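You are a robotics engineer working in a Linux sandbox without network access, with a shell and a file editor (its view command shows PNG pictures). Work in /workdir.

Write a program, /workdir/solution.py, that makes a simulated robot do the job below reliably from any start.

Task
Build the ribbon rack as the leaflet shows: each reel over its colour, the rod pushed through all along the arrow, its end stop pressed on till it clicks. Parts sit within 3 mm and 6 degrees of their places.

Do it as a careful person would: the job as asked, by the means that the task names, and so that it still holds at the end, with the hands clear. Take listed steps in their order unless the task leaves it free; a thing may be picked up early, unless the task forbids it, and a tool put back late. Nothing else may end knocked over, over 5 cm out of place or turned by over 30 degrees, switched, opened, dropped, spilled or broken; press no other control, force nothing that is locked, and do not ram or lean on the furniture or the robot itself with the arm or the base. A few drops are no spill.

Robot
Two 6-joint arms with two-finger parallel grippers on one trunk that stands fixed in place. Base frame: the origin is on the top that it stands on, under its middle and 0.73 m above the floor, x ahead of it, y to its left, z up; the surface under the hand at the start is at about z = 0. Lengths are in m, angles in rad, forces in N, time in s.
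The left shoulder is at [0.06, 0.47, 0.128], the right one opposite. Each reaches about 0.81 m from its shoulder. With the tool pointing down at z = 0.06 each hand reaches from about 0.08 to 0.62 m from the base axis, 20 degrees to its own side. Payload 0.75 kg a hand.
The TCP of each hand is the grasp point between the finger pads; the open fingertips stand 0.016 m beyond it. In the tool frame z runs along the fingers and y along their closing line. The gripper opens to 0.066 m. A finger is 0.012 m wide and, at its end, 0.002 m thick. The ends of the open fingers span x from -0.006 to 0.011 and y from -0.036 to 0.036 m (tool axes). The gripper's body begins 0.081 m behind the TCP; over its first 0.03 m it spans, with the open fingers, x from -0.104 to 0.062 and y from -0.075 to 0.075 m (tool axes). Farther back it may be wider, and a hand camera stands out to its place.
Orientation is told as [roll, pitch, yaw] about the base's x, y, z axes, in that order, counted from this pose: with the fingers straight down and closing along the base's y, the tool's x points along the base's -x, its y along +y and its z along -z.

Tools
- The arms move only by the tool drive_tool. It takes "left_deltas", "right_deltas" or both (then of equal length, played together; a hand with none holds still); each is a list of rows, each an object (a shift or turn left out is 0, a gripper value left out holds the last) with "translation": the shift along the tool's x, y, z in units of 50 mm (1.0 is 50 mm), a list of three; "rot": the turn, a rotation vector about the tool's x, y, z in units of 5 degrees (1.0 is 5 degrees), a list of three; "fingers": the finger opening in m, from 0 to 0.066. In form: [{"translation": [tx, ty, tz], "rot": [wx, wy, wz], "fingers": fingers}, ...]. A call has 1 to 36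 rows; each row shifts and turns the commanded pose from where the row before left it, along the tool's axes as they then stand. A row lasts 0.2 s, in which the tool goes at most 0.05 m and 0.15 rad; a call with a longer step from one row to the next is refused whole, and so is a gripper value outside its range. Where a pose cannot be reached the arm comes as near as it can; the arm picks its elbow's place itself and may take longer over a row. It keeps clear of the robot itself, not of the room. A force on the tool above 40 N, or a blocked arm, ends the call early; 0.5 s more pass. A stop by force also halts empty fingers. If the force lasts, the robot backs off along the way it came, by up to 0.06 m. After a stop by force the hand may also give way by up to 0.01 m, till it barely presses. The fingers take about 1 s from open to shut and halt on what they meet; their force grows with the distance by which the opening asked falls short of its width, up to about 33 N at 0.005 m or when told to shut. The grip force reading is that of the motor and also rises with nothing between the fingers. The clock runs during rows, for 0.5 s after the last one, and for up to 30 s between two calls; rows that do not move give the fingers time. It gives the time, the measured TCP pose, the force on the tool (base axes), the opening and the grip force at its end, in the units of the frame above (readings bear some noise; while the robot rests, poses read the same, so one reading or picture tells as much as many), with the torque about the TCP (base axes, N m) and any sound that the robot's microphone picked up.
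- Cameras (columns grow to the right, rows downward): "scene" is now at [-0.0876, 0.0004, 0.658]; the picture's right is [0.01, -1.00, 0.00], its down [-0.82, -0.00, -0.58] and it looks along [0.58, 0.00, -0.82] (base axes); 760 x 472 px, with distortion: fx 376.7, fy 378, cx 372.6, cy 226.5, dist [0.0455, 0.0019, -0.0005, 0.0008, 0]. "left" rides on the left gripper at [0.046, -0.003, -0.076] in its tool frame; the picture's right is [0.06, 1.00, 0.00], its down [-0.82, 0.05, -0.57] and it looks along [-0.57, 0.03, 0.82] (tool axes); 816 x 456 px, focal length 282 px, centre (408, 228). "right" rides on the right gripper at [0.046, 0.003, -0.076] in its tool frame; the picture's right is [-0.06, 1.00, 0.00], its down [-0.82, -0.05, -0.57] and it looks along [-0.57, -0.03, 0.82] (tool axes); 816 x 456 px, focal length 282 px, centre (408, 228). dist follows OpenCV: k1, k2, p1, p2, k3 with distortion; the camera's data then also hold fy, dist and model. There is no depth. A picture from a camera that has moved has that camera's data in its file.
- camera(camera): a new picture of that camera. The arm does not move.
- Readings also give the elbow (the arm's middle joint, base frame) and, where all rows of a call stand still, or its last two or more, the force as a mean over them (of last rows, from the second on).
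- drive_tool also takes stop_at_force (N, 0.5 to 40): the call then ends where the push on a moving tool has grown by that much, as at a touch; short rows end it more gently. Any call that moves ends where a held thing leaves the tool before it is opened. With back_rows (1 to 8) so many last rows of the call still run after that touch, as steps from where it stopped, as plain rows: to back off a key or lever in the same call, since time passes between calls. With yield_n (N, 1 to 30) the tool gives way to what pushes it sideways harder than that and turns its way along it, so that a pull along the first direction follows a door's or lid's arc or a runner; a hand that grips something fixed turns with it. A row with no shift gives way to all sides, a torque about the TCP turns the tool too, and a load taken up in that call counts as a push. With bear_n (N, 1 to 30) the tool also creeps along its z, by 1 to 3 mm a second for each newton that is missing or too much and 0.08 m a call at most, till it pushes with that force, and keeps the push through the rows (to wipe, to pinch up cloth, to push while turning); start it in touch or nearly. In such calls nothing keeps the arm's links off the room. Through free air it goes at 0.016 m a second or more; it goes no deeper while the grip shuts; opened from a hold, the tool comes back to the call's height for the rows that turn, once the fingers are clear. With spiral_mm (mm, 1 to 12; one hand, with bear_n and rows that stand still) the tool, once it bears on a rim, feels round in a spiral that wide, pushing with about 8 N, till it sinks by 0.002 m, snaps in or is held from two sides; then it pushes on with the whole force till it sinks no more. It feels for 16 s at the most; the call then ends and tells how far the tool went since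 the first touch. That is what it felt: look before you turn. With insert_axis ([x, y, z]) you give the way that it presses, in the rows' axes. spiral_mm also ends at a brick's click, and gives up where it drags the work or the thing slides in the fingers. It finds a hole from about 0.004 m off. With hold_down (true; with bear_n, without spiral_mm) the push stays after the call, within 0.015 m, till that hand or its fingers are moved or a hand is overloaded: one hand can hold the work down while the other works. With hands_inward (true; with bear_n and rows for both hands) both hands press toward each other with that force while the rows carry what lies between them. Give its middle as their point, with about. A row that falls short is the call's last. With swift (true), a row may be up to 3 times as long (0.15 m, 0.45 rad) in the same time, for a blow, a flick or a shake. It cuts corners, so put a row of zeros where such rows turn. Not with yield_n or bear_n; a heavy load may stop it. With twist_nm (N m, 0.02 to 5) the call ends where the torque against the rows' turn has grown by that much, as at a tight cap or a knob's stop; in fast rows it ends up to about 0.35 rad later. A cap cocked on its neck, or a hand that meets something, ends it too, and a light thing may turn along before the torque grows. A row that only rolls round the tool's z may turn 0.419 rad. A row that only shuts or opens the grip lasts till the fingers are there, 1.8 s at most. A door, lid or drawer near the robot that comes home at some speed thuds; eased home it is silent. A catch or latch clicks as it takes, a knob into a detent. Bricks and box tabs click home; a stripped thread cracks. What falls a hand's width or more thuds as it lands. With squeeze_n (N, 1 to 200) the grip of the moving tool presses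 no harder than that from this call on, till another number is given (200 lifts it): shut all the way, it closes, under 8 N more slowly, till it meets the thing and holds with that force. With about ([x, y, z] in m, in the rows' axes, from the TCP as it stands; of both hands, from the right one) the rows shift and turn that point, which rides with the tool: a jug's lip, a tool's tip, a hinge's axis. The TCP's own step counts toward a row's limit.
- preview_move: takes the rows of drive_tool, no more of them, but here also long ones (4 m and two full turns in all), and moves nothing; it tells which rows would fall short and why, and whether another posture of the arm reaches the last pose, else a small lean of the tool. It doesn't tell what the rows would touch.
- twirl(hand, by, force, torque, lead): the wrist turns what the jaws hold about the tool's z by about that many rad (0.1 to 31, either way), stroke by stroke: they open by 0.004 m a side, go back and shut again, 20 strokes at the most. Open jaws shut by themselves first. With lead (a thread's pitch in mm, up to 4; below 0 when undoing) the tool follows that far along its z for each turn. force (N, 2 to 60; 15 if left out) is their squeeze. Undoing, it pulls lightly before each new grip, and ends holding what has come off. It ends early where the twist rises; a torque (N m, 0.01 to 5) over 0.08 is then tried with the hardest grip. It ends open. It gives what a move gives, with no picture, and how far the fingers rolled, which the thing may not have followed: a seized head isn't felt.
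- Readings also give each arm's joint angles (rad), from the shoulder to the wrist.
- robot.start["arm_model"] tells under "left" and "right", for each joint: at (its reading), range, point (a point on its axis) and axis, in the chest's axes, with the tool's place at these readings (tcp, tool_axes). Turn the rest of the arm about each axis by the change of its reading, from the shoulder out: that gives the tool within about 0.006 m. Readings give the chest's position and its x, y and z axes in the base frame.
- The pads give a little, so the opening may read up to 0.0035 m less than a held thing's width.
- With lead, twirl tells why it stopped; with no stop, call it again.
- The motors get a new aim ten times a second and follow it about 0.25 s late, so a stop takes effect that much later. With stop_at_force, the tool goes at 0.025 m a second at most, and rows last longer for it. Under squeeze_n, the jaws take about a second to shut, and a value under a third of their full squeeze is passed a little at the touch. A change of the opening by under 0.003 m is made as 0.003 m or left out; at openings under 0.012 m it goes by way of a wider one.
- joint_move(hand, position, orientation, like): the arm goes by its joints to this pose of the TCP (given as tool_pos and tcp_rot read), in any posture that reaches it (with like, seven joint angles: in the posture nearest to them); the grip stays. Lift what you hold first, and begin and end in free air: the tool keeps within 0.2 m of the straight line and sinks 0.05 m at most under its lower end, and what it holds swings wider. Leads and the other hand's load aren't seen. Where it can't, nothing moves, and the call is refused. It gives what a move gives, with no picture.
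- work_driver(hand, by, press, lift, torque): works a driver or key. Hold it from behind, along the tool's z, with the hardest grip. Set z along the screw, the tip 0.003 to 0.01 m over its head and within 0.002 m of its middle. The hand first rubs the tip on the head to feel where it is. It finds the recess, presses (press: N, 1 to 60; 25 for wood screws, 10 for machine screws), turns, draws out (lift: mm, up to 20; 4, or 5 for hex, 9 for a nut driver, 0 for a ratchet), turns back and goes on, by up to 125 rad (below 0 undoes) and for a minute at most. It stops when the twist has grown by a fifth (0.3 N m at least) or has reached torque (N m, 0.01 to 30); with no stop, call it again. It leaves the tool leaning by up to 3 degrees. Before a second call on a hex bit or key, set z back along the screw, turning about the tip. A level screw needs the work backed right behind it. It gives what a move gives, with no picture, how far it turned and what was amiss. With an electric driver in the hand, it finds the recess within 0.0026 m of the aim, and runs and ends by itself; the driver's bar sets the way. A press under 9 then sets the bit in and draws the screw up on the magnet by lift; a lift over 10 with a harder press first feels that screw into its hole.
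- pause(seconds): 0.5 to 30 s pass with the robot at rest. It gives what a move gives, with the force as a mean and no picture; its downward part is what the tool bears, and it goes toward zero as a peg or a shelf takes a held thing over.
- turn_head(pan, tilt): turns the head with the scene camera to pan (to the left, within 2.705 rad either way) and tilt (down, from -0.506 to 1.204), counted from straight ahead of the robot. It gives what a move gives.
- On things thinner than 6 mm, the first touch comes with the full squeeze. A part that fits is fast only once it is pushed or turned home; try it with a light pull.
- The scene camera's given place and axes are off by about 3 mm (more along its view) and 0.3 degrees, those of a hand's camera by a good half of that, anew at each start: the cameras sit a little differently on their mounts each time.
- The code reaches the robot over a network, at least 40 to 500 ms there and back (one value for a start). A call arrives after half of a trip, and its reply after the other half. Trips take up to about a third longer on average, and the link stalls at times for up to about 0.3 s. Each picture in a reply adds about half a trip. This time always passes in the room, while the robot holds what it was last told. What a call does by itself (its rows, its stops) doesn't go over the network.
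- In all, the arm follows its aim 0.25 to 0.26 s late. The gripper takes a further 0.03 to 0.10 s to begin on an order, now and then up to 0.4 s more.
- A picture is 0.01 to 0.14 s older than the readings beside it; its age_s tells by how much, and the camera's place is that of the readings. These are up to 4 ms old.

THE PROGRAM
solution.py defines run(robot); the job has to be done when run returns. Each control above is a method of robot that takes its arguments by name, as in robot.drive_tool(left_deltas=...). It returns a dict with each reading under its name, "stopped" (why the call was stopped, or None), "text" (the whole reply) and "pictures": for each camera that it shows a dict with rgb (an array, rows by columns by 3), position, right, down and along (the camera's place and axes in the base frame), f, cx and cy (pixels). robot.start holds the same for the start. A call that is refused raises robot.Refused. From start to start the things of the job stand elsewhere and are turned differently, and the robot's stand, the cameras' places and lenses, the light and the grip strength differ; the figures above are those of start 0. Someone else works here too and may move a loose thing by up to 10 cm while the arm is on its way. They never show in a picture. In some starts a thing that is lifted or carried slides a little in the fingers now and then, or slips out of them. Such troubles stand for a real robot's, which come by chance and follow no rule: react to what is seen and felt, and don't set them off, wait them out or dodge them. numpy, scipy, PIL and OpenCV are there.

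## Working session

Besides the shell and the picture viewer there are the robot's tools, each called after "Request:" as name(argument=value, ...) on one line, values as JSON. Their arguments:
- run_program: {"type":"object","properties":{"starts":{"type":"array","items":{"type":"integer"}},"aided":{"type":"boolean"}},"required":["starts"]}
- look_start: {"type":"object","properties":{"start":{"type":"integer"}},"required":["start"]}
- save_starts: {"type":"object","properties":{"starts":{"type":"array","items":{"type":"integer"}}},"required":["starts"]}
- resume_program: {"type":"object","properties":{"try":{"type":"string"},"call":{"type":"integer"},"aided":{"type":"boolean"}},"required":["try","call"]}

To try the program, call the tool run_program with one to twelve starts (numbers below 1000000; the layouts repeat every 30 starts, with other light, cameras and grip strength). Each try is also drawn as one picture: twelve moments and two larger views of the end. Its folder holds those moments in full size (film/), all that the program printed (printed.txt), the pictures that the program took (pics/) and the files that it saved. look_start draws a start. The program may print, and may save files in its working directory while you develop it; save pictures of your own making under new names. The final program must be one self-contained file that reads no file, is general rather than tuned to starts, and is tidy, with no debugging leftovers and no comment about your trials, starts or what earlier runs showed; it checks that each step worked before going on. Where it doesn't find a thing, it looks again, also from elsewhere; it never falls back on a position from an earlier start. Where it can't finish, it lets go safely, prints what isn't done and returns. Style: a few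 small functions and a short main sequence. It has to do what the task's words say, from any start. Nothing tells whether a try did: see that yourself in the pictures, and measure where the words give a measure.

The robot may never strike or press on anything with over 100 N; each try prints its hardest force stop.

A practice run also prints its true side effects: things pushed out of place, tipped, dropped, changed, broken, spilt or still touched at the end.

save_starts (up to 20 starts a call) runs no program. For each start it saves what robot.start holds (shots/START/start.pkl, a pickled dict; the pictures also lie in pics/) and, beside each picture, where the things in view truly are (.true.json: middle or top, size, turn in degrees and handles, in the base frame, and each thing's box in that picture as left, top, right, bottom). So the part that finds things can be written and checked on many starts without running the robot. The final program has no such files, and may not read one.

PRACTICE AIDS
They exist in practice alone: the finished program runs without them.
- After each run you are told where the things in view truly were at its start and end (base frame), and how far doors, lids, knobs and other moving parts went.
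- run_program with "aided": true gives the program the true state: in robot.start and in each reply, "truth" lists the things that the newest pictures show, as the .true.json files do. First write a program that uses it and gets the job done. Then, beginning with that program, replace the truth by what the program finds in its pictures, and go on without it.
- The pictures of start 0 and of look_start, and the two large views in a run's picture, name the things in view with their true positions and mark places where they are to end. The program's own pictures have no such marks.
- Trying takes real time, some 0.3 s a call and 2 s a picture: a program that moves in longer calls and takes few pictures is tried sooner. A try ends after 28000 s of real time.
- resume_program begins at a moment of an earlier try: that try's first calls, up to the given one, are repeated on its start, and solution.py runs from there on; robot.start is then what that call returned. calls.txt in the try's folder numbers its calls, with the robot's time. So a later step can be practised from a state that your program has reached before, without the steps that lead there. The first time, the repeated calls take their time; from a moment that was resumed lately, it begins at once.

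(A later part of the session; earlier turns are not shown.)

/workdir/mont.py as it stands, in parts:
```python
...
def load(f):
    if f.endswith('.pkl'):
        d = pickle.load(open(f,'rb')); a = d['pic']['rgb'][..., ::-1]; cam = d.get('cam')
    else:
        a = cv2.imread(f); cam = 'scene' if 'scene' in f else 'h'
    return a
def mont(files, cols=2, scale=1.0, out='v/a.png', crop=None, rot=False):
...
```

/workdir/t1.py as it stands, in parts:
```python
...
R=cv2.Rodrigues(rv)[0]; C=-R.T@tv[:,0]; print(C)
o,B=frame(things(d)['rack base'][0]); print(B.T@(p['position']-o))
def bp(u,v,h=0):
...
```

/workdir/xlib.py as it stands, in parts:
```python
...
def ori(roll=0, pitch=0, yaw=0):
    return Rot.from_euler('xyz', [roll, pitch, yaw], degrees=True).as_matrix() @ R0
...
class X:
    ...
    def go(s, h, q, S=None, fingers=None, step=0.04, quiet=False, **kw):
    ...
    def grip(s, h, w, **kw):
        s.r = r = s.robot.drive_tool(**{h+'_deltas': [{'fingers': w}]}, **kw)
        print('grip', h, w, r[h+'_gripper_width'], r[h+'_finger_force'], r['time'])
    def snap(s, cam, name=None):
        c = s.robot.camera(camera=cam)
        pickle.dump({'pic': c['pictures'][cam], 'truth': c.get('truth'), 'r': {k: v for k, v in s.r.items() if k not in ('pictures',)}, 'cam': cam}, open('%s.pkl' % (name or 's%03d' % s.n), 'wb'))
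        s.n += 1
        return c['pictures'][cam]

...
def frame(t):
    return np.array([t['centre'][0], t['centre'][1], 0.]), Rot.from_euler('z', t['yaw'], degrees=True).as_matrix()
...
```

```bash
mkdir -p /workdir/src; cd /workdir; cat > src/00_head.py <<'EOF'
"""Builds the ribbon rack: dividers, reels, rod, end stop, guide bar and scale.

Every thing has a small model of convex solids whose outline is fitted to the pictures.
The hands are steered by what their own cameras see of the held part and of its place.
Lengths are in metres, angles in degrees, and poses are 4 x 4 matrices.
"""
import cv2
import numpy as np
from scipy.spatial.transform import Rotation

MM = 0.001


# ---------------------------------------------------------------- poses

def shift(x=0.0, y=0.0, z=0.0):
    pose = np.eye(4)
    pose[:3, 3] = x, y, z
    return pose


def turn(x=0.0, y=0.0, z=0.0):
    pose = np.eye(4)
    pose[:3, :3] = Rotation.from_rotvec([x, y, z], degrees=True).as_matrix()
    return pose


def from_twist(twist):
    return shift(*twist[:3]) @ turn(*twist[3:])


def to_twist(pose):
    return np.r_[pose[:3, 3], Rotation.from_matrix(pose[:3, :3]).as_rotvec(degrees=True)]


def between(a, b):
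    """Shift and turn from pose a to pose b, in the axes of a."""
    return to_twist(inv(a) @ b)


def apply(pose, points):
    return np.asarray(points) @ pose[:3, :3].T + pose[:3, 3]


def heading(pose):
    return np.degrees(np.arctan2(pose[1, 0], pose[0, 0]))


inv, norm = np.linalg.inv, np.linalg.norm
EOF
cat > src/10_shapes.py <<'EOF'


# ---------------------------------------------------------------- shapes

class Shape:
    """Convex solids, each given in mm as (first end polygon, second end polygon, colour)."""

    def __init__(self, solids):
        normals, offsets, ends, faces, owners, starts = [], [], [], [], [], []
        for index, (a, b, _) in enumerate(solids):
            a, b = np.array(a) * MM, np.array(b) * MM
            a2, b2, first, count = np.roll(a, -1, 0), np.roll(b, -1, 0), len(normals), len(a)
            normal = np.vstack([np.cross(b2 - a, b - a2), np.cross(a, a2).sum(0), np.cross(b, b2).sum(0)])
            normal /= norm(normal, axis=1, keepdims=True)
            on_face = np.vstack([a, a[0], b[0]])
            normal *= np.sign(((on_face - (a + b).mean(0) / 2) * normal).sum(1))[:, None]
            starts.append(first)
            normals += list(normal)
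            offsets += list((normal * on_face).sum(1))
            for i in range(count):
                ends += [(a[i], b[i]), (a[i], a2[i]), (b[i], b2[i])]
                faces += [(first + i, first + other) for other in ((i - 1) % count, count, count + 1)]
                owners += [index] * 3
        self.normals, self.offsets, self.starts = np.float32(normals), np.float32(offsets), starts
        self.ends, self.faces, self.owners = np.array(ends), np.array(faces), np.array(owners)
        self.colours = np.array([solid[2] for solid in solids], float)
        self.corners = self.ends[:, 0]
        self.radius = norm(self.ends, axis=2).max()

    def silhouette(self, eye):
        facing = self.normals @ eye > self.offsets
        rim = facing[self.faces[:, 0]] != facing[self.faces[:, 1]]
        return self.ends[rim], self.owners[rim]

    def cast(self, eye, rays):
        """Depth and index of the first solid on each ray."""
        depth, solid = np.full(len(rays), np.inf), np.zeros(len(rays), int)
        near = norm(np.cross(rays, eye), axis=1) < self.radius * norm(rays, axis=1)
        slope = np.float32(rays[near]) @ self.normals.T + np.float32(1e-12)
        cut = np.float32(self.offsets - self.normals @ eye) / slope
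        enter = np.maximum.reduceat(np.where(slope < 0, cut, -np.inf), self.starts, axis=1)
        leave = np.minimum.reduceat(np.where(slope > 0, cut, np.inf), self.starts, axis=1)
        enter[(enter >= leave) | (enter < 0)] = np.inf
        depth[near], solid[near] = enter.min(1), enter.argmin(1)
        return depth, solid


def prism(axis, low, high, polygon, colour, upper=None):
    ends = (polygon, low), (polygon if upper is None else upper, high)
    return (*(np.insert(np.array(p, float), axis, at, axis=1) for p, at in ends), colour)


def box(x, y, z, colour):
    return prism(2, *z, [(x[0], y[0]), (x[1], y[0]), (x[1], y[1]), (x[0], y[1])], colour)


def disc(axis, low, high, radius, colour, at=(0, 0), upper=None, sides=20):
    angles = np.arange(sides) * 2 * np.pi / sides
    ring = np.c_[np.cos(angles), np.sin(angles)] * (1 + 3.3 / sides ** 2)
    return prism(axis, low, high, ring * radius + at, colour, ring * (upper or radius) + at)


def around(middle, half):
    return middle - half, middle + half


class Body:
    """A shape at a pose."""

    def __init__(self, name, shape, pose):
        self.name, self.shape, self.pose = name, shape, pose
EOF
cat > src/30_vision.py <<'EOF'


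# ---------------------------------------------------------------- fitting outlines to pictures

def tone(rgb):
    """Log brightness and log chroma: their steps do not depend on exposure or colour cast."""
    r, g, b = np.moveaxis(np.log(rgb + 10.0), -1, 0)
    return np.stack([(r + g + b) * 0.15, r - g, (r + g) * 0.4 - b * 0.8], -1)


class View:
    """A picture without lens distortion, and the pose of its camera."""

    def __init__(self, picture):
        rgb, self.f = picture['rgb'], picture['f']
        self.centre = np.array([picture['cx'], picture['cy']]) - 0.5
        if 'dist' in picture:
            lens, plain = (np.array([[self.f, 0, self.centre[0]], [0, fy, self.centre[1]], [0, 0, 1]])
                           for fy in (picture['fy'], self.f))
            rgb = cv2.undistort(rgb, lens, np.array(picture['dist']), None, plain)
        self.rgb = cv2.GaussianBlur(np.float32(rgb), (0, 0), 0.7)
        self.size = np.array(rgb.shape[1::-1])
        self.pose = shift(*picture['position'])
        axes = np.c_[picture['right'], picture['down'], picture['along']]
        self.pose[:3, :3] = Rotation.from_matrix(axes).as_matrix()
        self.slopes = None

    def project(self, points):
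        local = apply(inv(self.pose), points)
        return self.centre + self.f * local[..., :2] / np.maximum(local[..., 2:], 0.005), local[..., 2]

    def rays(self, pixels):
        return np.c_[(pixels - self.centre) / self.f, np.ones(len(pixels))] @ self.pose[:3, :3].T

    def on_level(self, pixels, height):
        rays, eye = self.rays(pixels), self.pose[:3, 3]
        return eye + rays * ((height - eye[2]) / np.minimum(rays[:, 2:], -1e-3))

    def sample(self, pixels):
        return cv2.remap(self.rgb, np.float32(pixels), None, cv2.INTER_LINEAR, borderMode=cv2.BORDER_REPLICATE)

    def cast(self, bodies, pixels):
        """Depth, body index, solid index and colour that the models give at these pixels."""
        rays, count = self.rays(pixels), len(pixels)
        depth, body, solid = np.full(count, np.inf), np.full(count, -1), np.zeros(count, int)
        colour = np.tile(np.array(TABLE, float), (count, 1))
        for index, b in enumerate(bodies):
            d, s = b.shape.cast(apply(inv(b.pose), self.pose[:3, 3]), rays @ b.pose[:3, :3])
            hit = d < depth
            depth[hit], body[hit], solid[hit], colour[hit] = d[hit], index, s[hit], b.shape.colours[s[hit]]
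        return depth, body, solid, colour


class Outline:
    """Points on the visible outlines of some bodies, with the step in tone that each should show."""

    def __init__(self, view, bodies, others, spacing):
        ends, owners = [], []
        for index, b in enumerate(bodies):
            e, s = b.shape.silhouette(apply(inv(b.pose), view.pose[:3, 3]))
            ends.append(apply(b.pose, e))
            owners.append(np.c_[np.full(len(s), index), s])
        ends, owners = np.vstack(ends), np.vstack(owners)
        pixels, depth = view.project(ends)
        depth = np.maximum(depth, 0.02)
        run = pixels[:, 1] - pixels[:, 0]
        length = np.minimum(norm(run, axis=1), 2000) + 1e-6
        total = np.cumsum(length)
        along = np.arange(spacing / 2, total[-1], spacing)
        edge = np.searchsorted(total, along)
        part = 1 - (total[edge] - along) / length[edge]
        part = part * depth[edge, 0] / (part * depth[edge, 0] + (1 - part) * depth[edge, 1])
        points = ends[edge, 0] + part[:, None] * (ends[edge, 1] - ends[edge, 0])
        pixels, depth = view.project(points)
        keep = (depth > 0.02) & (pixels > 3).all(1) & (pixels < view.size - 4).all(1)
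        points, pixels, depth, edge = points[keep], pixels[keep], depth[keep], edge[keep]
        run = view.project(points + 1e-3 * (ends[edge, 1] - ends[edge, 0]))[0] - pixels
        normals = np.c_[run[:, 1], -run[:, 0]] / (norm(run, axis=1, keepdims=True) + 1e-12)
        sides = [view.cast(bodies + others, pixels + side * normals) for side in (-1.0, 1.0)]
        own = [(body == owners[edge, 0]) & (solid == owners[edge, 1]) for _, body, solid, _ in sides]
        behind = np.where(own[0], sides[1][0], sides[0][0]) > depth - 2 * MM
        steps = tone(sides[1][3]) - tone(sides[0][3])
        keep = (own[0] != own[1]) & behind & (norm(steps, axis=1) > 0.1)
        self.points, self.normals, self.steps = points[keep], normals[keep], steps[keep]
        self.owners = owners[edge][keep]

    def responses(self, view, reach):
        """How well each place along each point's normal looks like its edge."""
        offsets = np.arange(-reach - 2, reach + 3)
        across = view.project(self.points)[0][:, None] + offsets[:, None] * self.normals[:, None]
        tangents = (self.normals[:, ::-1] * (1.3, -1.3))[:, None]
        rgb = sum(view.sample(across + k * tangents) for k in (-1, 0, 1)) / 3
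        tones = tone(rgb)
        step = tones[:, 4:] - tones[:, :-4]
        size, wanted = norm(step, axis=2) + 1e-6, norm(self.steps, axis=1, keepdims=True)
        likeness = np.maximum((step * self.steps[:, None]).sum(2) / size / wanted, 0)
        strength = np.minimum(size / np.minimum(0.5 * wanted, 0.3), 1) * likeness ** 1.5
        slope = norm(rgb[:, 3:-1] - rgb[:, 1:-3], axis=2)
        before, here, after = slope[:, :-2], slope[:, 1:-1], slope[:, 2:]
        peak = (here >= before) & (here > after)
        fraction = 0.5 * (before - after) / np.minimum(before - 2 * here + after, -1e-6)
        return offsets[3:-3] + np.clip(fraction, -0.5, 0.5), strength[:, 1:-1] * peak

    def matches(self, view, within=1.3):
        """For each point, from 0 to 1, how clearly its edge lies where the model has it."""
        if not len(self.points):
            return np.zeros(0)
        offsets, strength = self.responses(view, 4)
        return (strength * (abs(offsets) < within)).max(1)


def pixel_rates(view, points, pivot):
    """Motion of the points' pixels for each unit of a twist about the pivot."""
    rates = []
    for axis, unit in enumerate([1e-5] * 3 + [0.01] * 3):
        motion = pivot @ from_twist(np.eye(6)[axis] * unit) @ inv(pivot)
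        rates.append((view.project(apply(motion, points))[0] - view.project(points)[0]) / unit)
    return np.stack(rates, -1)


def move_bodies(bodies, pivot, twist):
    motion = pivot @ from_twist(twist) @ inv(pivot)
    for b in bodies:
        b.pose = motion @ b.pose
    return motion


def refine(view, bodies, others, pivot, slack, reaches, twist=None, spacing=4):
    """Moves the bodies as one onto their edges in the picture; returns the twist about the pivot."""
    twist = np.zeros(6) if twist is None else twist
    prior = 1 / np.square(slack)
    for reach in reaches:
        outline = Outline(view, bodies, others, spacing)
        if len(outline.points) < 8:
            break
        offsets, strength = outline.responses(view, int(2 * reach) + 2)
        rates = np.einsum('ni,nij->nj', outline.normals, pixel_rates(view, outline.points, pivot @ from_twist(twist)))
        step, rows = np.zeros(6), np.arange(len(rates))
        for width in np.geomspace(reach, max(reach / 3, 0.6), 5):
            miss = offsets - (rates @ step)[:, None]
            weight = strength ** 2 / (1 + (miss / width) ** 2) ** 2
            best = weight.argmax(1)
            weighted = rates.T * weight[rows, best] / (0.5 + width ** 2)
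            step = np.linalg.solve(weighted @ rates + np.diag(prior), weighted @ offsets[rows, best] - prior * twist)
        move_bodies(bodies, pivot @ from_twist(twist), step)
        twist = to_twist(from_twist(twist) @ from_twist(step))
    return twist


def coarse_scores(view, outline, pivot, twists):
    """How well the outline lies on the picture's edges after each of many twists."""
    if view.slopes is None:
        tones = np.float32(tone(cv2.GaussianBlur(view.rgb, (0, 0), 1.6)))
        view.slopes = [cv2.Sobel(tones, cv2.CV_32F, dx, 1 - dx, scale=0.125) for dx in (1, 0)]
    local = apply(inv(pivot), outline.points)
    turned = np.einsum('kij,nj->kni', Rotation.from_rotvec(twists[:, 3:], degrees=True).as_matrix(), local)
    pixels = np.float32(view.project(apply(pivot, turned + twists[:, None, :3]))[0])
    slope = sum(cv2.remap(s, pixels, None, cv2.INTER_LINEAR) * np.float32(n)[:, None]
                for s, n in zip(view.slopes, outline.normals.T))
    wanted = norm(outline.steps, axis=1)
    along = np.einsum('kni,ni->kn', slope, np.float32(outline.steps / wanted[:, None]))
    likeness = np.maximum(along, 0) / (np.sqrt(np.einsum('kni,kni->kn', slope, slope)) + 1e-6)
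    return (np.clip(along / np.minimum(0.12 * wanted, 0.07), 0, 1) * likeness ** 2).mean(1)


def agreement(view, bodies, others):
    """Share of the bodies' outline that the picture bears out, and the number of points that it rests on."""
    matches = Outline(view, bodies, others, 3).matches(view)
    return (matches.mean() if len(matches) > 7 else 0.0), len(matches)


def fit(view, bodies, others, pivot, slack, wide=True):
    """Fits the bodies within about twice the slack (three shifts, three turns about the pivot)."""
    slack, poses, seeds = np.array(slack, float), [b.pose for b in bodies], [np.zeros(6)]
    if wide:
        seeds += likely_twists(view, bodies, others, pivot, slack)
    results = []
    for seed in seeds:
        move_bodies(bodies, pivot, seed)
        twist = refine(view, bodies, others, pivot, slack, (5, 3, 1.5), seed)
        share, count = agreement(view, bodies, others)
        results.append((share * (1 - 0.01 * np.sum(np.square(twist / slack))), share, count, twist))
        for b, pose in zip(bodies, poses):
            b.pose = pose
    _, share, count, twist = max(results, key=lambda result: result[0])
    move_bodies(bodies, pivot, twist)
    return share, count, twist


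def likely_twists(view, bodies, others, pivot, slack, wanted=3):
    """Starting points for a fit, from a random search that narrows round its best finds."""
    outline, random = Outline(view, bodies, others, 4), np.random.default_rng(0)
    if len(outline.points) < 8:
        return []
    pick = random.permutation(len(outline.points))[:160]
    outline.points, outline.normals, outline.steps = outline.points[pick], outline.normals[pick], outline.steps[pick]
    twists = random.normal(size=(3000, 6)) * slack
    for spread in (0.3, 0.15, 0.08, 0):
        scores = coarse_scores(view, outline, pivot, twists) - 0.002 * np.square(twists / slack).sum(1)
        best = twists[np.argsort(-scores)[:40]]
        twists = np.vstack([best, np.repeat(best, 25, 0) + random.normal(size=(1000, 6)) * slack * spread])
    rates, found = pixel_rates(view, outline.points, pivot), []
    for twist in best:
        if all(norm(rates @ (twist - other), axis=1).mean() > 5 for other in found):
            found.append(twist)
    return found[:wanted]
EOF
cat > dev.py <<'EOF'
import glob, pickle, time, json, sys
for _f in sorted(glob.glob('/workdir/src/*.py')):
    exec(compile(open(_f).read(), _f, 'exec'), globals())
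np.set_printoptions(precision=3, suppress=True, linewidth=170)
from mont import mont
def things(r):
    T = {}
    for t in r['truth']: T.setdefault(t['name'], []).append(t)
    return T
def flat(t): return shift(*t['centre'][:2]) @ turn(z=t['yaw'])
def tool_of(r, h):
    P = shift(*r[h+'_tool_pos']); P[:3,:3] = Rotation.from_euler('xyz', r[h+'_tcp_rot']).as_matrix() @ np.diag([-1.,1,-1]); return P
def mmdeg(t): return np.r_[t[:3]*1000, t[3:]].round(2)
def draw(view, bodies, others=(), s=1, spacing=3, raw=None):
    a = cv2.resize(np.uint8(view.rgb if raw is None else raw)[..., ::-1], None, fx=s, fy=s, interpolation=cv2.INTER_CUBIC)
    o = Outline(view, list(bodies), list(others), spacing); m = o.matches(view)
    for p, k in zip(view.project(o.points)[0], m):
        cv2.circle(a, tuple(np.int32(((p+.5)*s-.5)*16)), 10 if s > 1 else 6, (0, 255, 0) if k > .5 else (0, 255, 255) if k > .2 else (0, 0, 255), -1, cv2.LINE_AA, 4)
    return a
EOF
cat > t2.py <<'EOF'
# finger shape pictures and colours
from dev import *
d=pickle.load(open('runs/006_start25/s016.pkl','rb')); a=d['pic']['rgb'].astype(float)
for n,(u,v) in dict(table=(280,180),wood=(500,70),wood2=(400,70),purple=(372,121),blue=(430,117),green=(490,112),yellow=(550,107),red=(612,102),slot=(348,145),slot2=(625,135),white=(320,152),brass=(320,80),finger=(600,200),grey=(120,150)).items(): print(n,a[v-1:v+2,u-1:u+2].mean((0,1)))
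for s,pts in (('s006',dict(div=(500,60),div2=(590,60),grey=(450,70),scale=(170,85),table=(700,150))),('s009',dict(white=(260,40),ring=(310,65),rib=(320,125),hole=(345,40),div=(690,110))),('s012',dict(stop=(420,115),rod=(600,30),plate=(350,60))),('s016',dict(bar=(220,100)))):
    a=pickle.load(open(f'runs/005_start13/{s}.pkl','rb'))['pic']['rgb'].astype(float)
    for n,(u,v) in pts.items(): print(n,a[v-1:v+2,u-1:u+2].mean((0,1)))
EOF
python3 t2.py
```

```text
table [83.222 83.556 79.667]
wood [117.222  85.889  69.889]
wood2 [142.778 110.778  95.778]
purple [150.     92.333 165.444]
blue [ 75.    101.667 169.444]
green [ 87.667 149.333  97.444]
yellow [245.667 195.111  60.222]
red [201.     61.889  64.889]
slot [30.778 22.889 19.   ]
slot2 [38.111 21.444 12.111]
white [226.889 218.333 206.889]
brass [217.444 159.222  58.556]
finger [44.556 43.    41.   ]
grey [152.111 149.667 152.111]
div [235.    189.111 146.   ]
div2 [153.444 121.     92.667]
grey [120.444 116.556 123.222]
scale [236.222 208.444 118.667]
table [158.778 190.111 174.   ]
white [189.778 180.111 178.667]
ring [ 56.333 107.222  70.444]
rib [ 67.778 113.778  82.778]
hole [18.111 43.111 25.333]
div [96.444 72.889 52.   ]
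stop [69.222 71.778 78.444]
rod [223.667 229.111 238.222]
plate [130.333 135.556 147.333]
bar [228.889 195.778 155.667]
```

```bash
cd /workdir; cat > solution.py <<'EOF'
import sys; sys.path.insert(0,'/workdir')
from xlib import *
def run(robot):
    x = X(robot)
    T = things(robot.start)
    x.go('left', [0.3, 0.35, 0.25], ori())
    x.go('right', [0.0, -0.15, 0.1], ori())
    for w in (0.066, 0.04, 0.024, 0.012, 0.0):
        x.grip('right', w); x.snap('right', 'f%02d' % (w*1000))
    x.grip('right', 0.066)
    o, B = frame(T['rack base'][0]); yaw = T['rack base'][0]['yaw']+90
    c = o + B @ [0.02, 0.02, 0.08]
    x.go('right', c + [0,0,0.05], ori(0, 0, yaw))
    x.go('right', c, ori(0, 0, yaw)); x.snap('right')
    for ax in range(3):
        for k in (1,2,3,4,5,6,7,8,6,4,2,0,-2,-4,0):
            x.go('right', c + B[:, ax]*k*0.001); x.snap('right')
EOF
```

```text
(no output)
```

Request:
run_program(starts=[25], aided=true)

```text
start 25: the program ran to its end; ended at 89 s after 106 calls; force stops 0; side effects: none; picture: runs/007_start25/film.png
truly, at the start (base frame, m): rack base middle [0.383, -0.038, 0.021], turned -105.0 degrees; divider middle [0.207, 0.35, 0.037], turned -118.0 degrees; divider middle [0.186, 0.311, 0.037], turned -118.0 degrees; divider middle [0.166, 0.272, 0.037], turned -118.0 degrees; divider middle [0.145, 0.233, 0.037], turned -118.0 degrees; divider middle [0.124, 0.195, 0.037], turned -118.0 degrees; divider middle [0.104, 0.156, 0.037], turned -118.0 degrees; red ribbon reel middle [0.33, 0.229, 0.034], turned 2.0 degrees; yellow ribbon reel middle [0.325, 0.394, 0.034], turned 2.0 degrees; green ribbon reel middle [0.332, 0.174, 0.034], turned 2.0 degrees; blue ribbon reel middle [0.328, 0.284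, 0.034], turned 2.0 degrees; purple ribbon reel middle [0.327, 0.339, 0.034], turned 2.0 degrees; reel rod middle [0.258, -0.401, 0.025], turned -1.0 degrees; guide bar middle [0.458, -0.476, 0.005], turned 26.0 degrees; brass inch scale middle [0.231, -0.007, 0.019], turned -64.0 degrees; black end stop middle [0.309, -0.4, 0.016], turned 179.0 degrees
truly, at the end (base frame, m): rack base middle [0.383, -0.038, 0.021], turned -105.0 degrees; divider middle [0.207, 0.35, 0.037], turned -118.0 degrees; divider middle [0.186, 0.311, 0.037], turned -118.0 degrees; divider middle [0.166, 0.272, 0.037], turned -118.0 degrees; divider middle [0.145, 0.233, 0.037], turned -118.0 degrees; divider middle [0.124, 0.195, 0.037], turned -118.0 degrees; divider middle [0.104, 0.156, 0.037], turned -118.0 degrees; red ribbon reel middle [0.33, 0.229, 0.034], turned 2.0 degrees; yellow ribbon reel middle [0.325, 0.394, 0.034], turned 2.0 degrees; green ribbon reel middle [0.332, 0.174, 0.034], turned 2.0 degrees; blue ribbon reel middle [0.328, 0.284, 0.034], turned 2.0 degrees; purple ribbon reel middle [0.327, 0.339, 0.034], turned 2.0 degrees; reel rod middle [0.258, -0.401, 0.025], turned -1.0 degrees; guide bar middle [0.458, -0.476, 0.005], turned 26.0 degrees; brass inch scale middle [0.231, -0.007, 0.019], turned -64.0 degrees; black end stop middle [0.309, -0.4, 0.016], turned 179.0 degrees
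064   0.08  ] err [ 0.8 -0.4 -0.9] [-0.33  0.09 -0.01] F [1.2, 0.0, 0.8] w 0.0659 None 56.0 []
right [ 0.401  -0.0635  0.08  ] err [ 1.8 -0.5 -1.3] [-0.39  0.1  -0.07] F [5.7, 6.1, 2.9] w 0.0659 None 57.5 []
right [ 0.3991 -0.063   0.08  ] err [ 2.5 -0.5 -1.6] [-0.39  0.1  -0.01] F [5.9, 6.8, 2.6] w 0.0659 None 59.0 []
right [ 0.3971 -0.0625  0.08  ] err [ 1.9 -0.5 -4.2] [-0.63  0.29 -0.01] F [7.1, 8.0, 1.4] w 0.0659 None 60.6 []
right [ 0.3952 -0.062   0.08  ] err [ 1.7 -0.6 -6. ] [-0.79  0.39 -0.01] F [8.9, 9.8, 1.5] w 0.0659 None 62.1 []
right [ 0.3933 -0.0615  0.08  ] err [ 1.4 -1.  -8.4] [-0.98  0.56 -0.01] F [9.8, 11.0, 1.2] w 0.0659 None 63.6 []
right [ 0.3971 -0.0625  0.08  ] err [-2.4 -0.1 -8.1] [-0.98  0.56  0.11] F [-4.9, -4.6, -3.2] w 0.0659 None 65.2 []
right [ 0.3971 -0.0625  0.081 ] err [-2.2 -0.  -8.6] [-0.91  0.6   0.11] F [-3.1, -3.0, -2.7] w 0.0659 None 66.7 []
right [ 0.3971 -0.0625  0.082 ] err [-2.5 -0.4 -9.2] [-1.09  0.59  0.11] F [-3.5, -5.6, -2.9] w 0.0659 None 68.2 []
right [ 0.3971 -0.0625  0.083 ] err [ -2.5  -0.6 -10.2] [-1.06  0.7  -0.01] F [-3.6, -3.6, -3.6] w 0.0659 None 69.8 []
right [ 0.3971 -0.0625  0.084 ] err [-2.3 -0.5 -9.7] [-1.06  0.7  -0.01] F [-3.6, -4.0, -3.7] w 0.0659 None 71.3 []
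right [ 0.3971 -0.0625  0.085 ] err [-2.1 -0.3 -8.9] [-1.03  0.57 -0.01] F [-4.9, -5.7, -3.7] w 0.0659 None 72.7 []
right [ 0.3971 -0.0625  0.086 ] err [-1.5  0.3 -8.4] [-1.03  0.57 -0.01] F [-5.2, -5.1, -3.0] w 0.0659 None 74.2 []
right [ 0.3971 -0.0625  0.087 ] err [-1.7 -0.  -8.5] [-1.03  0.57 -0.01] F [-5.5, -5.9, -2.6] w 0.0659 None 75.8 []
right [ 0.3971 -0.0625  0.088 ] err [-1.3  0.4 -7.8] [-1.03  0.57 -0.01] F [-4.7, -6.7, -3.5] w 0.0659 None 77.3 []
right [ 0.3971 -0.0625  0.086 ] err [-1.2  0.6 -5.4] [-0.87  0.53 -0.01] F [4.6, 4.3, 0.9] w 0.0659 None 78.8 []
right [ 0.3971 -0.0625  0.084 ] err [-0.4  1.4 -3.6] [-0.63  0.29 -0.01] F [3.9, 4.3, 0.6] w 0.0659 None 80.3 []
right [ 0.3971 -0.0625  0.082 ] err [-0.6  1.6 -3.3] [-0.47  0.24 -0.01] F [4.7, 5.5, 1.4] w 0.0659 None 81.8 []
right [ 0.3971 -0.0625  0.08  ] err [-0.1  1.6 -2.2] [-0.5   0.13 -0.01] F [5.5, 6.7, 2.3] w 0.0659 None 83.3 []
right [ 0.3971 -0.0625  0.078 ] err [-0.   1.7 -0.6] [-0.39  0.1  -0.01] F [4.3, 6.6, 2.8] w 0.0659 None 84.8 []
right [ 0.3971 -0.0625  0.076 ] err [-0.   1.9  0.1] [-0.28  0.07 -0.01] F [4.2, 5.1, 4.1] w 0.0659 None 86.3 []
right [ 0.3971 -0.0625  0.08  ] err [-0.3  1.5 -4.1] [-0.5   0.13 -0.01] F [0.9, 1.8, -1.4] w 0.0659 None 87.9 []
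```

```bash
cd /workdir; head -32 runs/007_start25/printed.txt | cut -c1-120; python3 mont.py runs/007_start25/f66.pkl runs/007_start25/f40.pkl runs/007_start25/f12.pkl runs/007_start25/f00.pkl
```

```text
left [0.3  0.35 0.25] err [ 1.  -0.6 -0.5] [-0.29 -0.    0.11] F [6.4, -2.7, 2.7] w 0.0659 None 2.1 []
right [ 0.   -0.15  0.1 ] err [2.2 1.9 0.5] [ 0.29 -0.51  0.29] F [-0.1, 0.7, 3.4] w 0.0659 None 5.0 []
grip right 0.066 0.0659 0.1 6.0
grip right 0.04 0.04 0.1 7.9
grip right 0.024 0.024 0.1 9.7
grip right 0.012 0.0119 0.1 11.3
grip right 0.0 0.0 17.2 13.1
grip right 0.066 0.0659 0.0 15.4
right [ 0.3971 -0.0625  0.13  ] err [-1.5 -2.8 -0.5] [-0.28  0.07 -0.18] F [-8.7, -10.9, -3.3] w 0.0659 None 18.4 []
right [ 0.3971 -0.0625  0.08  ] err [ 0.7 -0.   5. ] [ 0.07 -0.2  -0.07] F [1.1, 2.1, 3.2] w 0.0659 None 19.7 []
right [ 0.3969 -0.0635  0.08  ] err [0.8 0.9 3.7] [ 0.08 -0.14 -0.07] F [0.3, 0.5, 2.4] w 0.0659 None 21.2 []
right [ 0.3966 -0.0644  0.08  ] err [0.1 0.5 0.5] [-0.28  0.07 -0.07] F [4.9, 5.1, 3.0] w 0.0659 None 22.7 []
right [ 0.3964 -0.0654  0.08  ] err [-0.5  0.5 -1.9] [-0.41  0.23 -0.07] F [6.0, 6.8, 2.3] w 0.0659 None 24.2 []
right [ 0.3961 -0.0664  0.08  ] err [-1.2  0.6 -3.4] [-0.6   0.4  -0.01] F [6.9, 8.3, 2.1] w 0.0659 None 25.7 []
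right [ 0.3958 -0.0673  0.08  ] err [-0.9  0.9 -4.5] [-0.72  0.43  0.1 ] F [7.2, 9.4, 0.9] w 0.0659 None 27.2 []
right [ 0.3956 -0.0683  0.08  ] err [-1.1  1.5 -5.6] [-0.81  0.51  0.11] F [8.7, 9.7, 0.3] w 0.0659 None 28.8 []
right [ 0.3953 -0.0693  0.08  ] err [-1.4  1.8 -7.6] [-0.87  0.53  0.11] F [8.9, 11.2, 0.2] w 0.0659 None 30.2 []
right [ 0.3951 -0.0702  0.08  ] err [-1.6  2.3 -8.7] [-0.95  0.67  0.11] F [9.7, 12.8, 0.8] w 0.0659 None 31.8 []
right [ 0.3956 -0.0683  0.08  ] err [-2.1  0.3 -8.6] [-0.98  0.56  0.11] F [0.0, -0.6, -2.3] w 0.0659 None 33.3 []
right [ 0.3961 -0.0664  0.08  ] err [-1.7 -1.  -6.4] [-0.72  0.43 -0.01] F [-5.4, -6.7, -3.4] w 0.0659 None 34.8 []
right [ 0.3966 -0.0644  0.08  ] err [-0.8 -1.3 -1.7] [-0.47  0.24 -0.01] F [-9.0, -10.1, -1.1] w 0.0659 None 36.3 []
right [ 0.3971 -0.0625  0.08  ] err [-0.  -1.8 -0.5] [-0.28  0.07 -0.01] F [-9.9, -10.9, -2.2] w 0.0659 None 37.8 []
right [ 0.3977 -0.0606  0.08  ] err [ 0.5 -1.9 -0.8] [-0.28  0.07 -0.01] F [-9.2, -12.0, -2.1] w 0.0659 None 39.3 []
right [ 0.3982 -0.0586  0.08  ] err [ 0.2 -2.5 -0.7] [-0.28  0.07 -0.01] F [-9.2, -12.3, -1.5] w 0.0659 None 40.8 []
right [ 0.3971 -0.0625  0.08  ] err [ 0.1  0.3 -4.6] [-0.62  0.34 -0.01] F [6.6, 9.1, 2.4] w 0.0659 None 42.4 []
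right [ 0.3981 -0.0628  0.08  ] err [-1.1  0.4 -4.9] [-0.62  0.34 -0.01] F [7.5, 9.1, 1.0] w 0.0659 None 43.9 []
right [ 0.3991 -0.063   0.08  ] err [-2.1  0.4 -4.9] [-0.62  0.34  0.1 ] F [-2.9, -1.7, -1.3] w 0.0659 None 45.4 []
right [ 0.4    -0.0633  0.08  ] err [-2.9  0.8 -4.8] [-0.62  0.34  0.1 ] F [-2.5, -1.7, -1.3] w 0.0659 None 46.9 []
right [ 0.401  -0.0635  0.08  ] err [-3.   0.5 -4.9] [-0.62  0.34  0.1 ] F [-5.9, -6.7, -2.9] w 0.0659 None 48.4 []
right [ 0.402  -0.0638  0.08  ] err [-2.2  0.2 -3.1] [-0.47  0.24 -0.01] F [-8.8, -10.4, -3.1] w 0.0659 None 49.9 []
right [ 0.4029 -0.064   0.08  ] err [-2.2  0.  -3. ] [-0.47  0.24 -0.01] F [-8.9, -10.6, -1.9] w 0.0659 None 51.5 []
right [ 0.4039 -0.0643  0.08  ] err [-1.9  1.2 -1.2] [-0.33  0.09 -0.01] F [-9.7, -10.6, -2.3] w 0.0659 None 53.0 []
```

View /workdir/v/a.png

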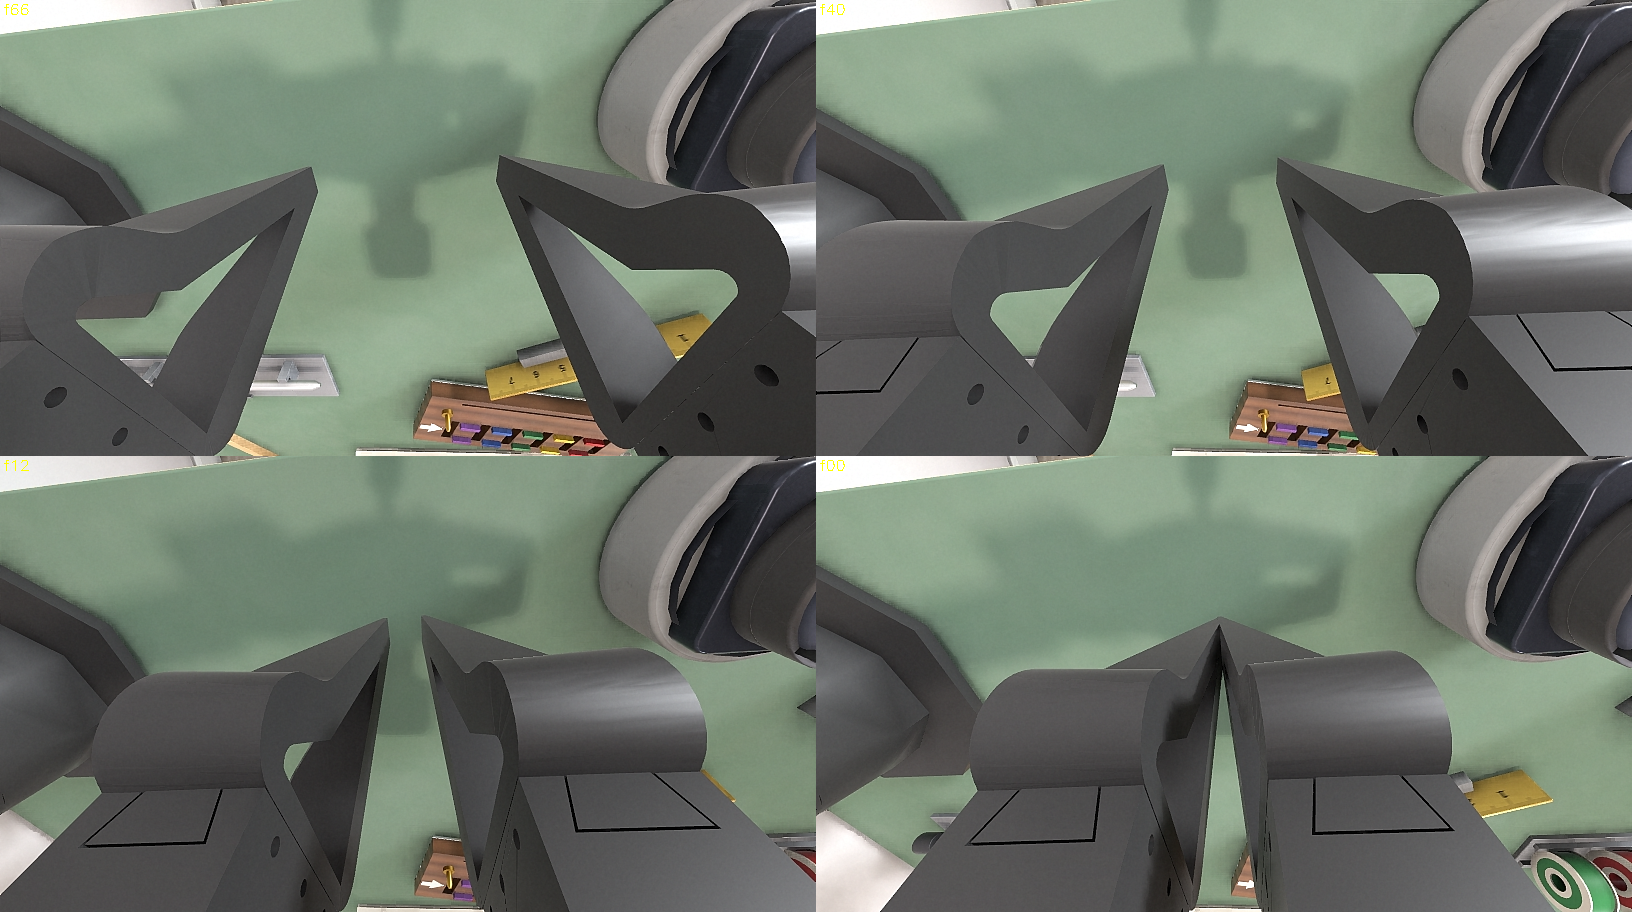

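```bash
cd /workdir; cat > src/20_models.py <<'EOF'


# ---------------------------------------------------------------- the things, in mm and RGB

TABLE, WALNUT, HOLLOW, BEECH = (115, 145, 120), (122, 86, 70), (36, 24, 18), (205, 165, 120)
WHITE, BRASS, STEEL, GREY, BLACK = (205, 198, 192), (205, 160, 60), (205, 207, 212), (130, 130, 138), (48, 48, 50)
RIBBONS = {'purple': (140, 85, 160), 'blue': (70, 100, 170), 'green': (75, 140, 88),
           'yellow': (230, 185, 60), 'red': (190, 58, 62)}
EOF
cat > t3.py <<'EOF'
from dev import *
d=pickle.load(open('runs/007_start25/f66.pkl','rb')); v=View(d['pic']); T=tool_of(d['r'],'right')
v.pose=inv(T)@v.pose; print(v.pose)
for y,pts in ((33,[(500,155),(632,207),(700,195),(760,215),(790,275),(780,315),(630,448),(612,430),(497,180)]),(-33,[(312,167),(170,233),(100,227),(50,245),(22,300),(35,340),(205,455),(232,440),(318,190)])):
    r=v.rays(np.array(pts,float)); e=v.pose[:3,3]
    print(((e+r*((y/1000-e[1])/r[:,1:2]))*1000)[:,[0,2]].round(0).tolist())
EOF
python3 t3.py
```

```text
[[-0.059 -0.817 -0.573  0.047]
 [ 0.998 -0.048 -0.034  0.002]
 [ 0.    -0.574  0.819 -0.077]
 [ 0.     0.     0.     1.   ]]
[[9.0, 20.0], [24.0, -42.0], [30.0, -50.0], [31.0, -55.0], [28.0, -60.0], [25.0, -61.0], [-7.0, -61.0], [-9.0, -58.0], [-1.0, 19.0]]
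[[10.0, 16.0], [25.0, -44.0], [31.0, -51.0], [32.0, -55.0], [29.0, -60.0], [26.0, -61.0], [-7.0, -61.0], [-12.0, -57.0], [1.0, 16.0]]
```

```bash
cd /workdir; cat >> src/20_models.py <<'EOF'
UNKNOWN = (np.nan,) * 3


def finger_shape(side):
    tip, root = ([(x0, -1.5 * side), (x1, -1.5 * side), (x1, y * side), (x0, y * side)]
                 for x0, x1, y in ((-3, 12.5, 3), (-12, 28, 19)))
    return Shape([prism(2, 18, -45, tip, UNKNOWN, root), box((-12, 33.5), (-1.5 * side, 24 * side), (-64, -45), UNKNOWN)])


FINGERS = {side: finger_shape(side) for side in (-1, 1)}


def finger_bodies(tool, opening):
    return [Body('finger', shape, tool @ shift(y=side * opening / 2)) for side, shape in FINGERS.items()]
EOF
cat > bundle.py <<'EOF'
from dev import *
def bundle(make, P, free, obs, iters=4, reach=2, lens=False):
    """obs: list of dict(view, pose, others, slack); make(P)->Shape"""
    P = dict(P)
    for it in range(iters):
        S = make(P); dS = [make({**P, k: P[k]+0.01}).ends - S.ends for k in free]
        nf = len(free) + (4 if lens else 0)
        H = np.eye(nf)*1e-2; g = np.zeros(nf); info = []
        for o in obs:
            v = o['view']; b = Body('x', S, o['pose'])
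            refine(v, [b], o['others'], b.pose, o.get('slack', [.02]*3+[10]*3), (reach, 1.5)); o['pose'] = b.pose
            ol = Outline(v, [b], o['others'], 2)
            off, st = ol.responses(v, 2*reach+2)
            w = st**2/(1+(off/(reach*.6))**2)**2; k = w.argmax(1); r = np.arange(len(k)); w = w[r, k]; e = off[r, k]
            L = apply(inv(b.pose), ol.points); J = np.zeros((len(L), nf))
            idx = np.zeros(len(L), int); par = np.zeros(len(L))
            for s in np.unique(ol.owners[:, 1]):
                m = ol.owners[:, 1] == s; E = np.where(S.owners == s)[0]; a = S.ends[E, 0]; d = S.ends[E, 1]-a
                t = np.clip(((L[m][:, None]-a)*d).sum(2)/((d*d).sum(1)+1e-18), 0, 1)
                j = norm(L[m][:, None]-a-t[..., None]*d, axis=2).argmin(1); idx[m] = E[j]; par[m] = t[np.arange(len(j)), j]
            px = v.project(ol.points)[0]
            for i, d in enumerate(dS):
                J[:, i] = ((v.project(apply(b.pose, L+d[idx, 0]*(1-par[:, None])+d[idx, 1]*par[:, None]))[0]-px)*ol.normals).sum(1)/0.01
            if lens:
                c = px-v.centre; J[:, -4] = (c/v.f*ol.normals).sum(1); J[:, -3] = (c*(c*c).sum(1)[:, None]/v.f**2*ol.normals).sum(1)*0.01; J[:, -2:] = ol.normals
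            A = np.einsum('ni,nij->nj', ol.normals, pixel_rates(v, ol.points, b.pose))
            AA = np.linalg.inv((A.T*w)@A+np.diag(1/np.square(o.get('slack', [.02]*3+[10]*3)))); AJ = (A.T*w)@J
            H += (J.T*w)@J-AJ.T@AA@AJ; g += (J.T*w)@e-AJ.T@AA@((A.T*w)@e)
            info.append(round(float(ol.matches(v).mean()), 2))
        d = np.linalg.solve(H, g)
        for k, x in zip(free, d): P[k] += x
    print(info)
    sd = np.sqrt(np.diag(np.linalg.inv(H)))
    print(', '.join('%s=%.2f(%.2f)' % (k, P[k], s) for k, s in zip(free, sd)))
    if lens: print('lens df, k1*100, dcx, dcy', d[-4:], sd[-4:])
    return P
def load(f):
    d = pickle.load(open(f, 'rb')); d['view'] = View(d['pic']); h = d['cam']
    if h != 'scene':
        d['tool'] = tool_of(d['r'], h); d['fingers'] = finger_bodies(d['tool'], d['r'][h+'_gripper_width'])
    return d
EOF
cat > t4.py <<'EOF'
from bundle import *
def make(P):
    g = type('g', (), P); top = g.top
    s = [box((-140, 140), (-g.W, g.W), (g.bot, top), WALNUT)]
    s += [box(around(i*g.pitch, g.sw), around(g.sy, g.sl), (top-1, top+.02), HOLLOW) for i in np.arange(6)-2.5]
    s += [box(around(0, g.gl), around(g.gy, g.gw), (top-1, top+.02), HOLLOW)]
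    for i, c in enumerate(RIBBONS.values()):
        for side in (-1, 1):
            s.append(box(around((2-i)*g.pitch, g.cl), around(g.sy+side*g.cy, g.cw), (top, top+g.ch), c))
    for side in (-1, 1):
        at = (side*g.px, g.py)
        s += [disc(2, top, top+g.colh, g.colr, BRASS, at, sides=12), disc(2, top, top+g.pegh, g.pegr, BRASS, at, sides=8), disc(2, top+g.pegh, top+g.tiph, g.pegr, BRASS, at, upper=g.tipr, sides=8)]
    s += [box((126, g.a0), around(g.sy, g.aw), (top-1, top+.02), WHITE), prism(2, top-1, top+.02, [(g.a1, g.sy-g.ah), (g.a1, g.sy+g.ah), (g.a2, g.sy)], WHITE)]
    return Shape(s)
P = dict(top=18, W=58, bot=0, pitch=40, sw=6.5, sy=18, sl=23.5, gl=102, gy=-48, gw=2, cl=12, cy=19, cw=2, ch=5, px=115, py=-28, colh=4, colr=7, pegh=20, pegr=3, tiph=24, tipr=1.5, a0=139, aw=5, a1=126, ah=12, a2=110)
obs = []
for f in sorted(glob.glob('runs/006_start25/s0*.pkl'))+sorted(glob.glob('runs/005_start13/s00[0-5].pkl')):
    d = load(f); b = Body('base', make(P), flat(things(d)['rack base'][0])); t = time.time()
    sh, n, tw = fit(d['view'], [b], d['fingers'], d['tool'], [.006]*3+[3]*3)
    print(f[-8:], round(sh, 2), n, mmdeg(tw), round(time.time()-t, 2))
    obs.append(dict(view=d['view'], pose=b.pose, others=d['fingers'], sh=sh))
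mont([draw(o['view'], [Body('', make(P), o['pose'])], o['others'])[:300] for o in obs[:18]], 3, 0.7)
obs = [o for o in obs if o['sh'] > .4]
P = bundle(make, P, [k for k in P if k != 'top'], obs, 5)
bundle(make, P, [k for k in P if k != 'top'], obs, 1, lens=True)
EOF
python3 t4.py
```

```text
s000.pkl 0.63 948 [ 4.96  5.08 -0.98 -0.46 -3.22  0.11] 0.43
s001.pkl 0.73 1200 [ 5.09  4.49 -1.11 -0.57 -3.48 -0.7 ] 0.42
s002.pkl 0.57 1088 [ 4.94  4.39 -0.84 -0.41 -3.4  -0.77] 0.36
s003.pkl 0.53 819 [ 3.01  4.13 -0.95 -0.31 -2.61 -1.38] 0.36
s004.pkl 0.78 865 [ 3.72  4.26 -1.67 -0.43 -2.95 -1.87] 0.31
s005.pkl 0.65 589 [ 3.71  7.94 -3.68 -3.42 -3.01 -2.04] 0.35
s006.pkl 0.73 1065 [-2.81  3.45 -2.81  0.1  -1.05 -0.84] 0.41
s007.pkl 0.67 982 [-4.66  3.85 -0.93  3.17 -0.69 -0.84] 0.39
s008.pkl 0.7 1042 [-5.07  2.88 -0.72  2.32 -0.55 -2.19] 0.41
s009.pkl 0.6 865 [-4.98  3.8  -0.32  2.8  -0.47 -1.79] 0.39
s010.pkl 0.61 1003 [-4.72  3.74 -1.25  2.12 -0.82 -1.75] 0.4
s011.pkl 0.57 578 [-4.87  5.13  0.81  0.93 -0.6  -2.24] 0.37
s012.pkl 0.72 1208 [ 4.61  4.74 -0.96 -0.48 -3.34 -1.05] 0.43
s013.pkl 0.71 836 [ 7.03 -2.27 -1.14 -3.49 -1.58 -1.31] 0.41
s014.pkl 0.69 640 [ 5.79 -4.14 -0.68 -2.71 -0.09 -2.2 ] 0.37
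s015.pkl 0.69 1047 [ 5.67 -6.42  0.35 -2.18 -0.11 -2.68] 0.3
s016.pkl 0.74 1103 [ 4.16  4.33 -0.92 -0.44 -3.36 -0.83] 0.31
s000.pkl 0.6 1068 [-5.03  5.63  0.31 -2.75 -1.51 -0.94] 0.29
s001.pkl 0.49 977 [-7.88  3.18 -0.58 -2.72 -0.61 -0.06] 0.52
s002.pkl 0.55 814 [-3.18  3.8  -2.46 -3.05 -3.3   0.66] 0.51
s003.pkl 0.55 1208 [-2.95 15.18 21.32 -6.24  2.08 -0.62] 0.6
s004.pkl 0.55 762 [-16.81  -2.73  -9.86   0.6   -4.59  -0.18] 0.4
s005.pkl 0.72 289 [-9.3  -1.1   1.64 -2.23 -3.48  1.45] 0.32
[0.82, 0.83, 0.83, 0.86, 0.89, 0.81, 0.86, 0.85, 0.87, 0.81, 0.83, 0.85, 0.84, 0.86, 0.81, 0.82, 0.84, 0.81, 0.84, 0.84, 0.83, 0.84, 0.75]
W=58.06(0.02), bot=1.81(0.08), pitch=40.16(0.01), sw=6.20(0.01), sy=18.13(0.02), sl=23.40(0.01), gl=102.64(0.09), gy=-48.18(0.02), gw=1.84(0.01), cl=11.93(0.01), cy=19.11(0.01), cw=2.91(0.01), ch=5.72(0.03), px=115.45(0.04), py=-28.01(0.03), colh=4.03(0.11), colr=6.40(0.03), pegh=16.86(0.16), pegr=2.77(0.04), tiph=20.16(0.51), tipr=1.28(0.30), a0=138.61(0.09), aw=4.88(0.03), a1=126.10(0.04), ah=12.07(0.07), a2=110.69(0.09)
[0.82, 0.83, 0.83, 0.86, 0.89, 0.82, 0.86, 0.85, 0.87, 0.8, 0.83, 0.85, 0.85, 0.85, 0.81, 0.81, 0.83, 0.81, 0.84, 0.83, 0.83, 0.83, 0.75]
W=58.04(0.02), bot=1.93(0.07), pitch=40.15(0.01), sw=6.20(0.01), sy=18.12(0.02), sl=23.38(0.01), gl=102.63(0.09), gy=-48.16(0.02), gw=1.84(0.01), cl=11.93(0.01), cy=19.10(0.01), cw=2.92(0.01), ch=5.69(0.03), px=115.43(0.04), py=-28.02(0.03), colh=4.04(0.11), colr=6.40(0.03), pegh=16.65(0.18), pegr=2.78(0.04), tiph=19.87(0.23), tipr=1.50(0.16), a0=138.62(0.09), aw=4.88(0.03), a1=126.09(0.04), ah=12.06(0.07), a2=110.68(0.09)
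lens df, k1*100, dcx, dcy [ 0.401 -0.069 -0.128  0.579] [0.53  0.025 0.149 0.417]
```

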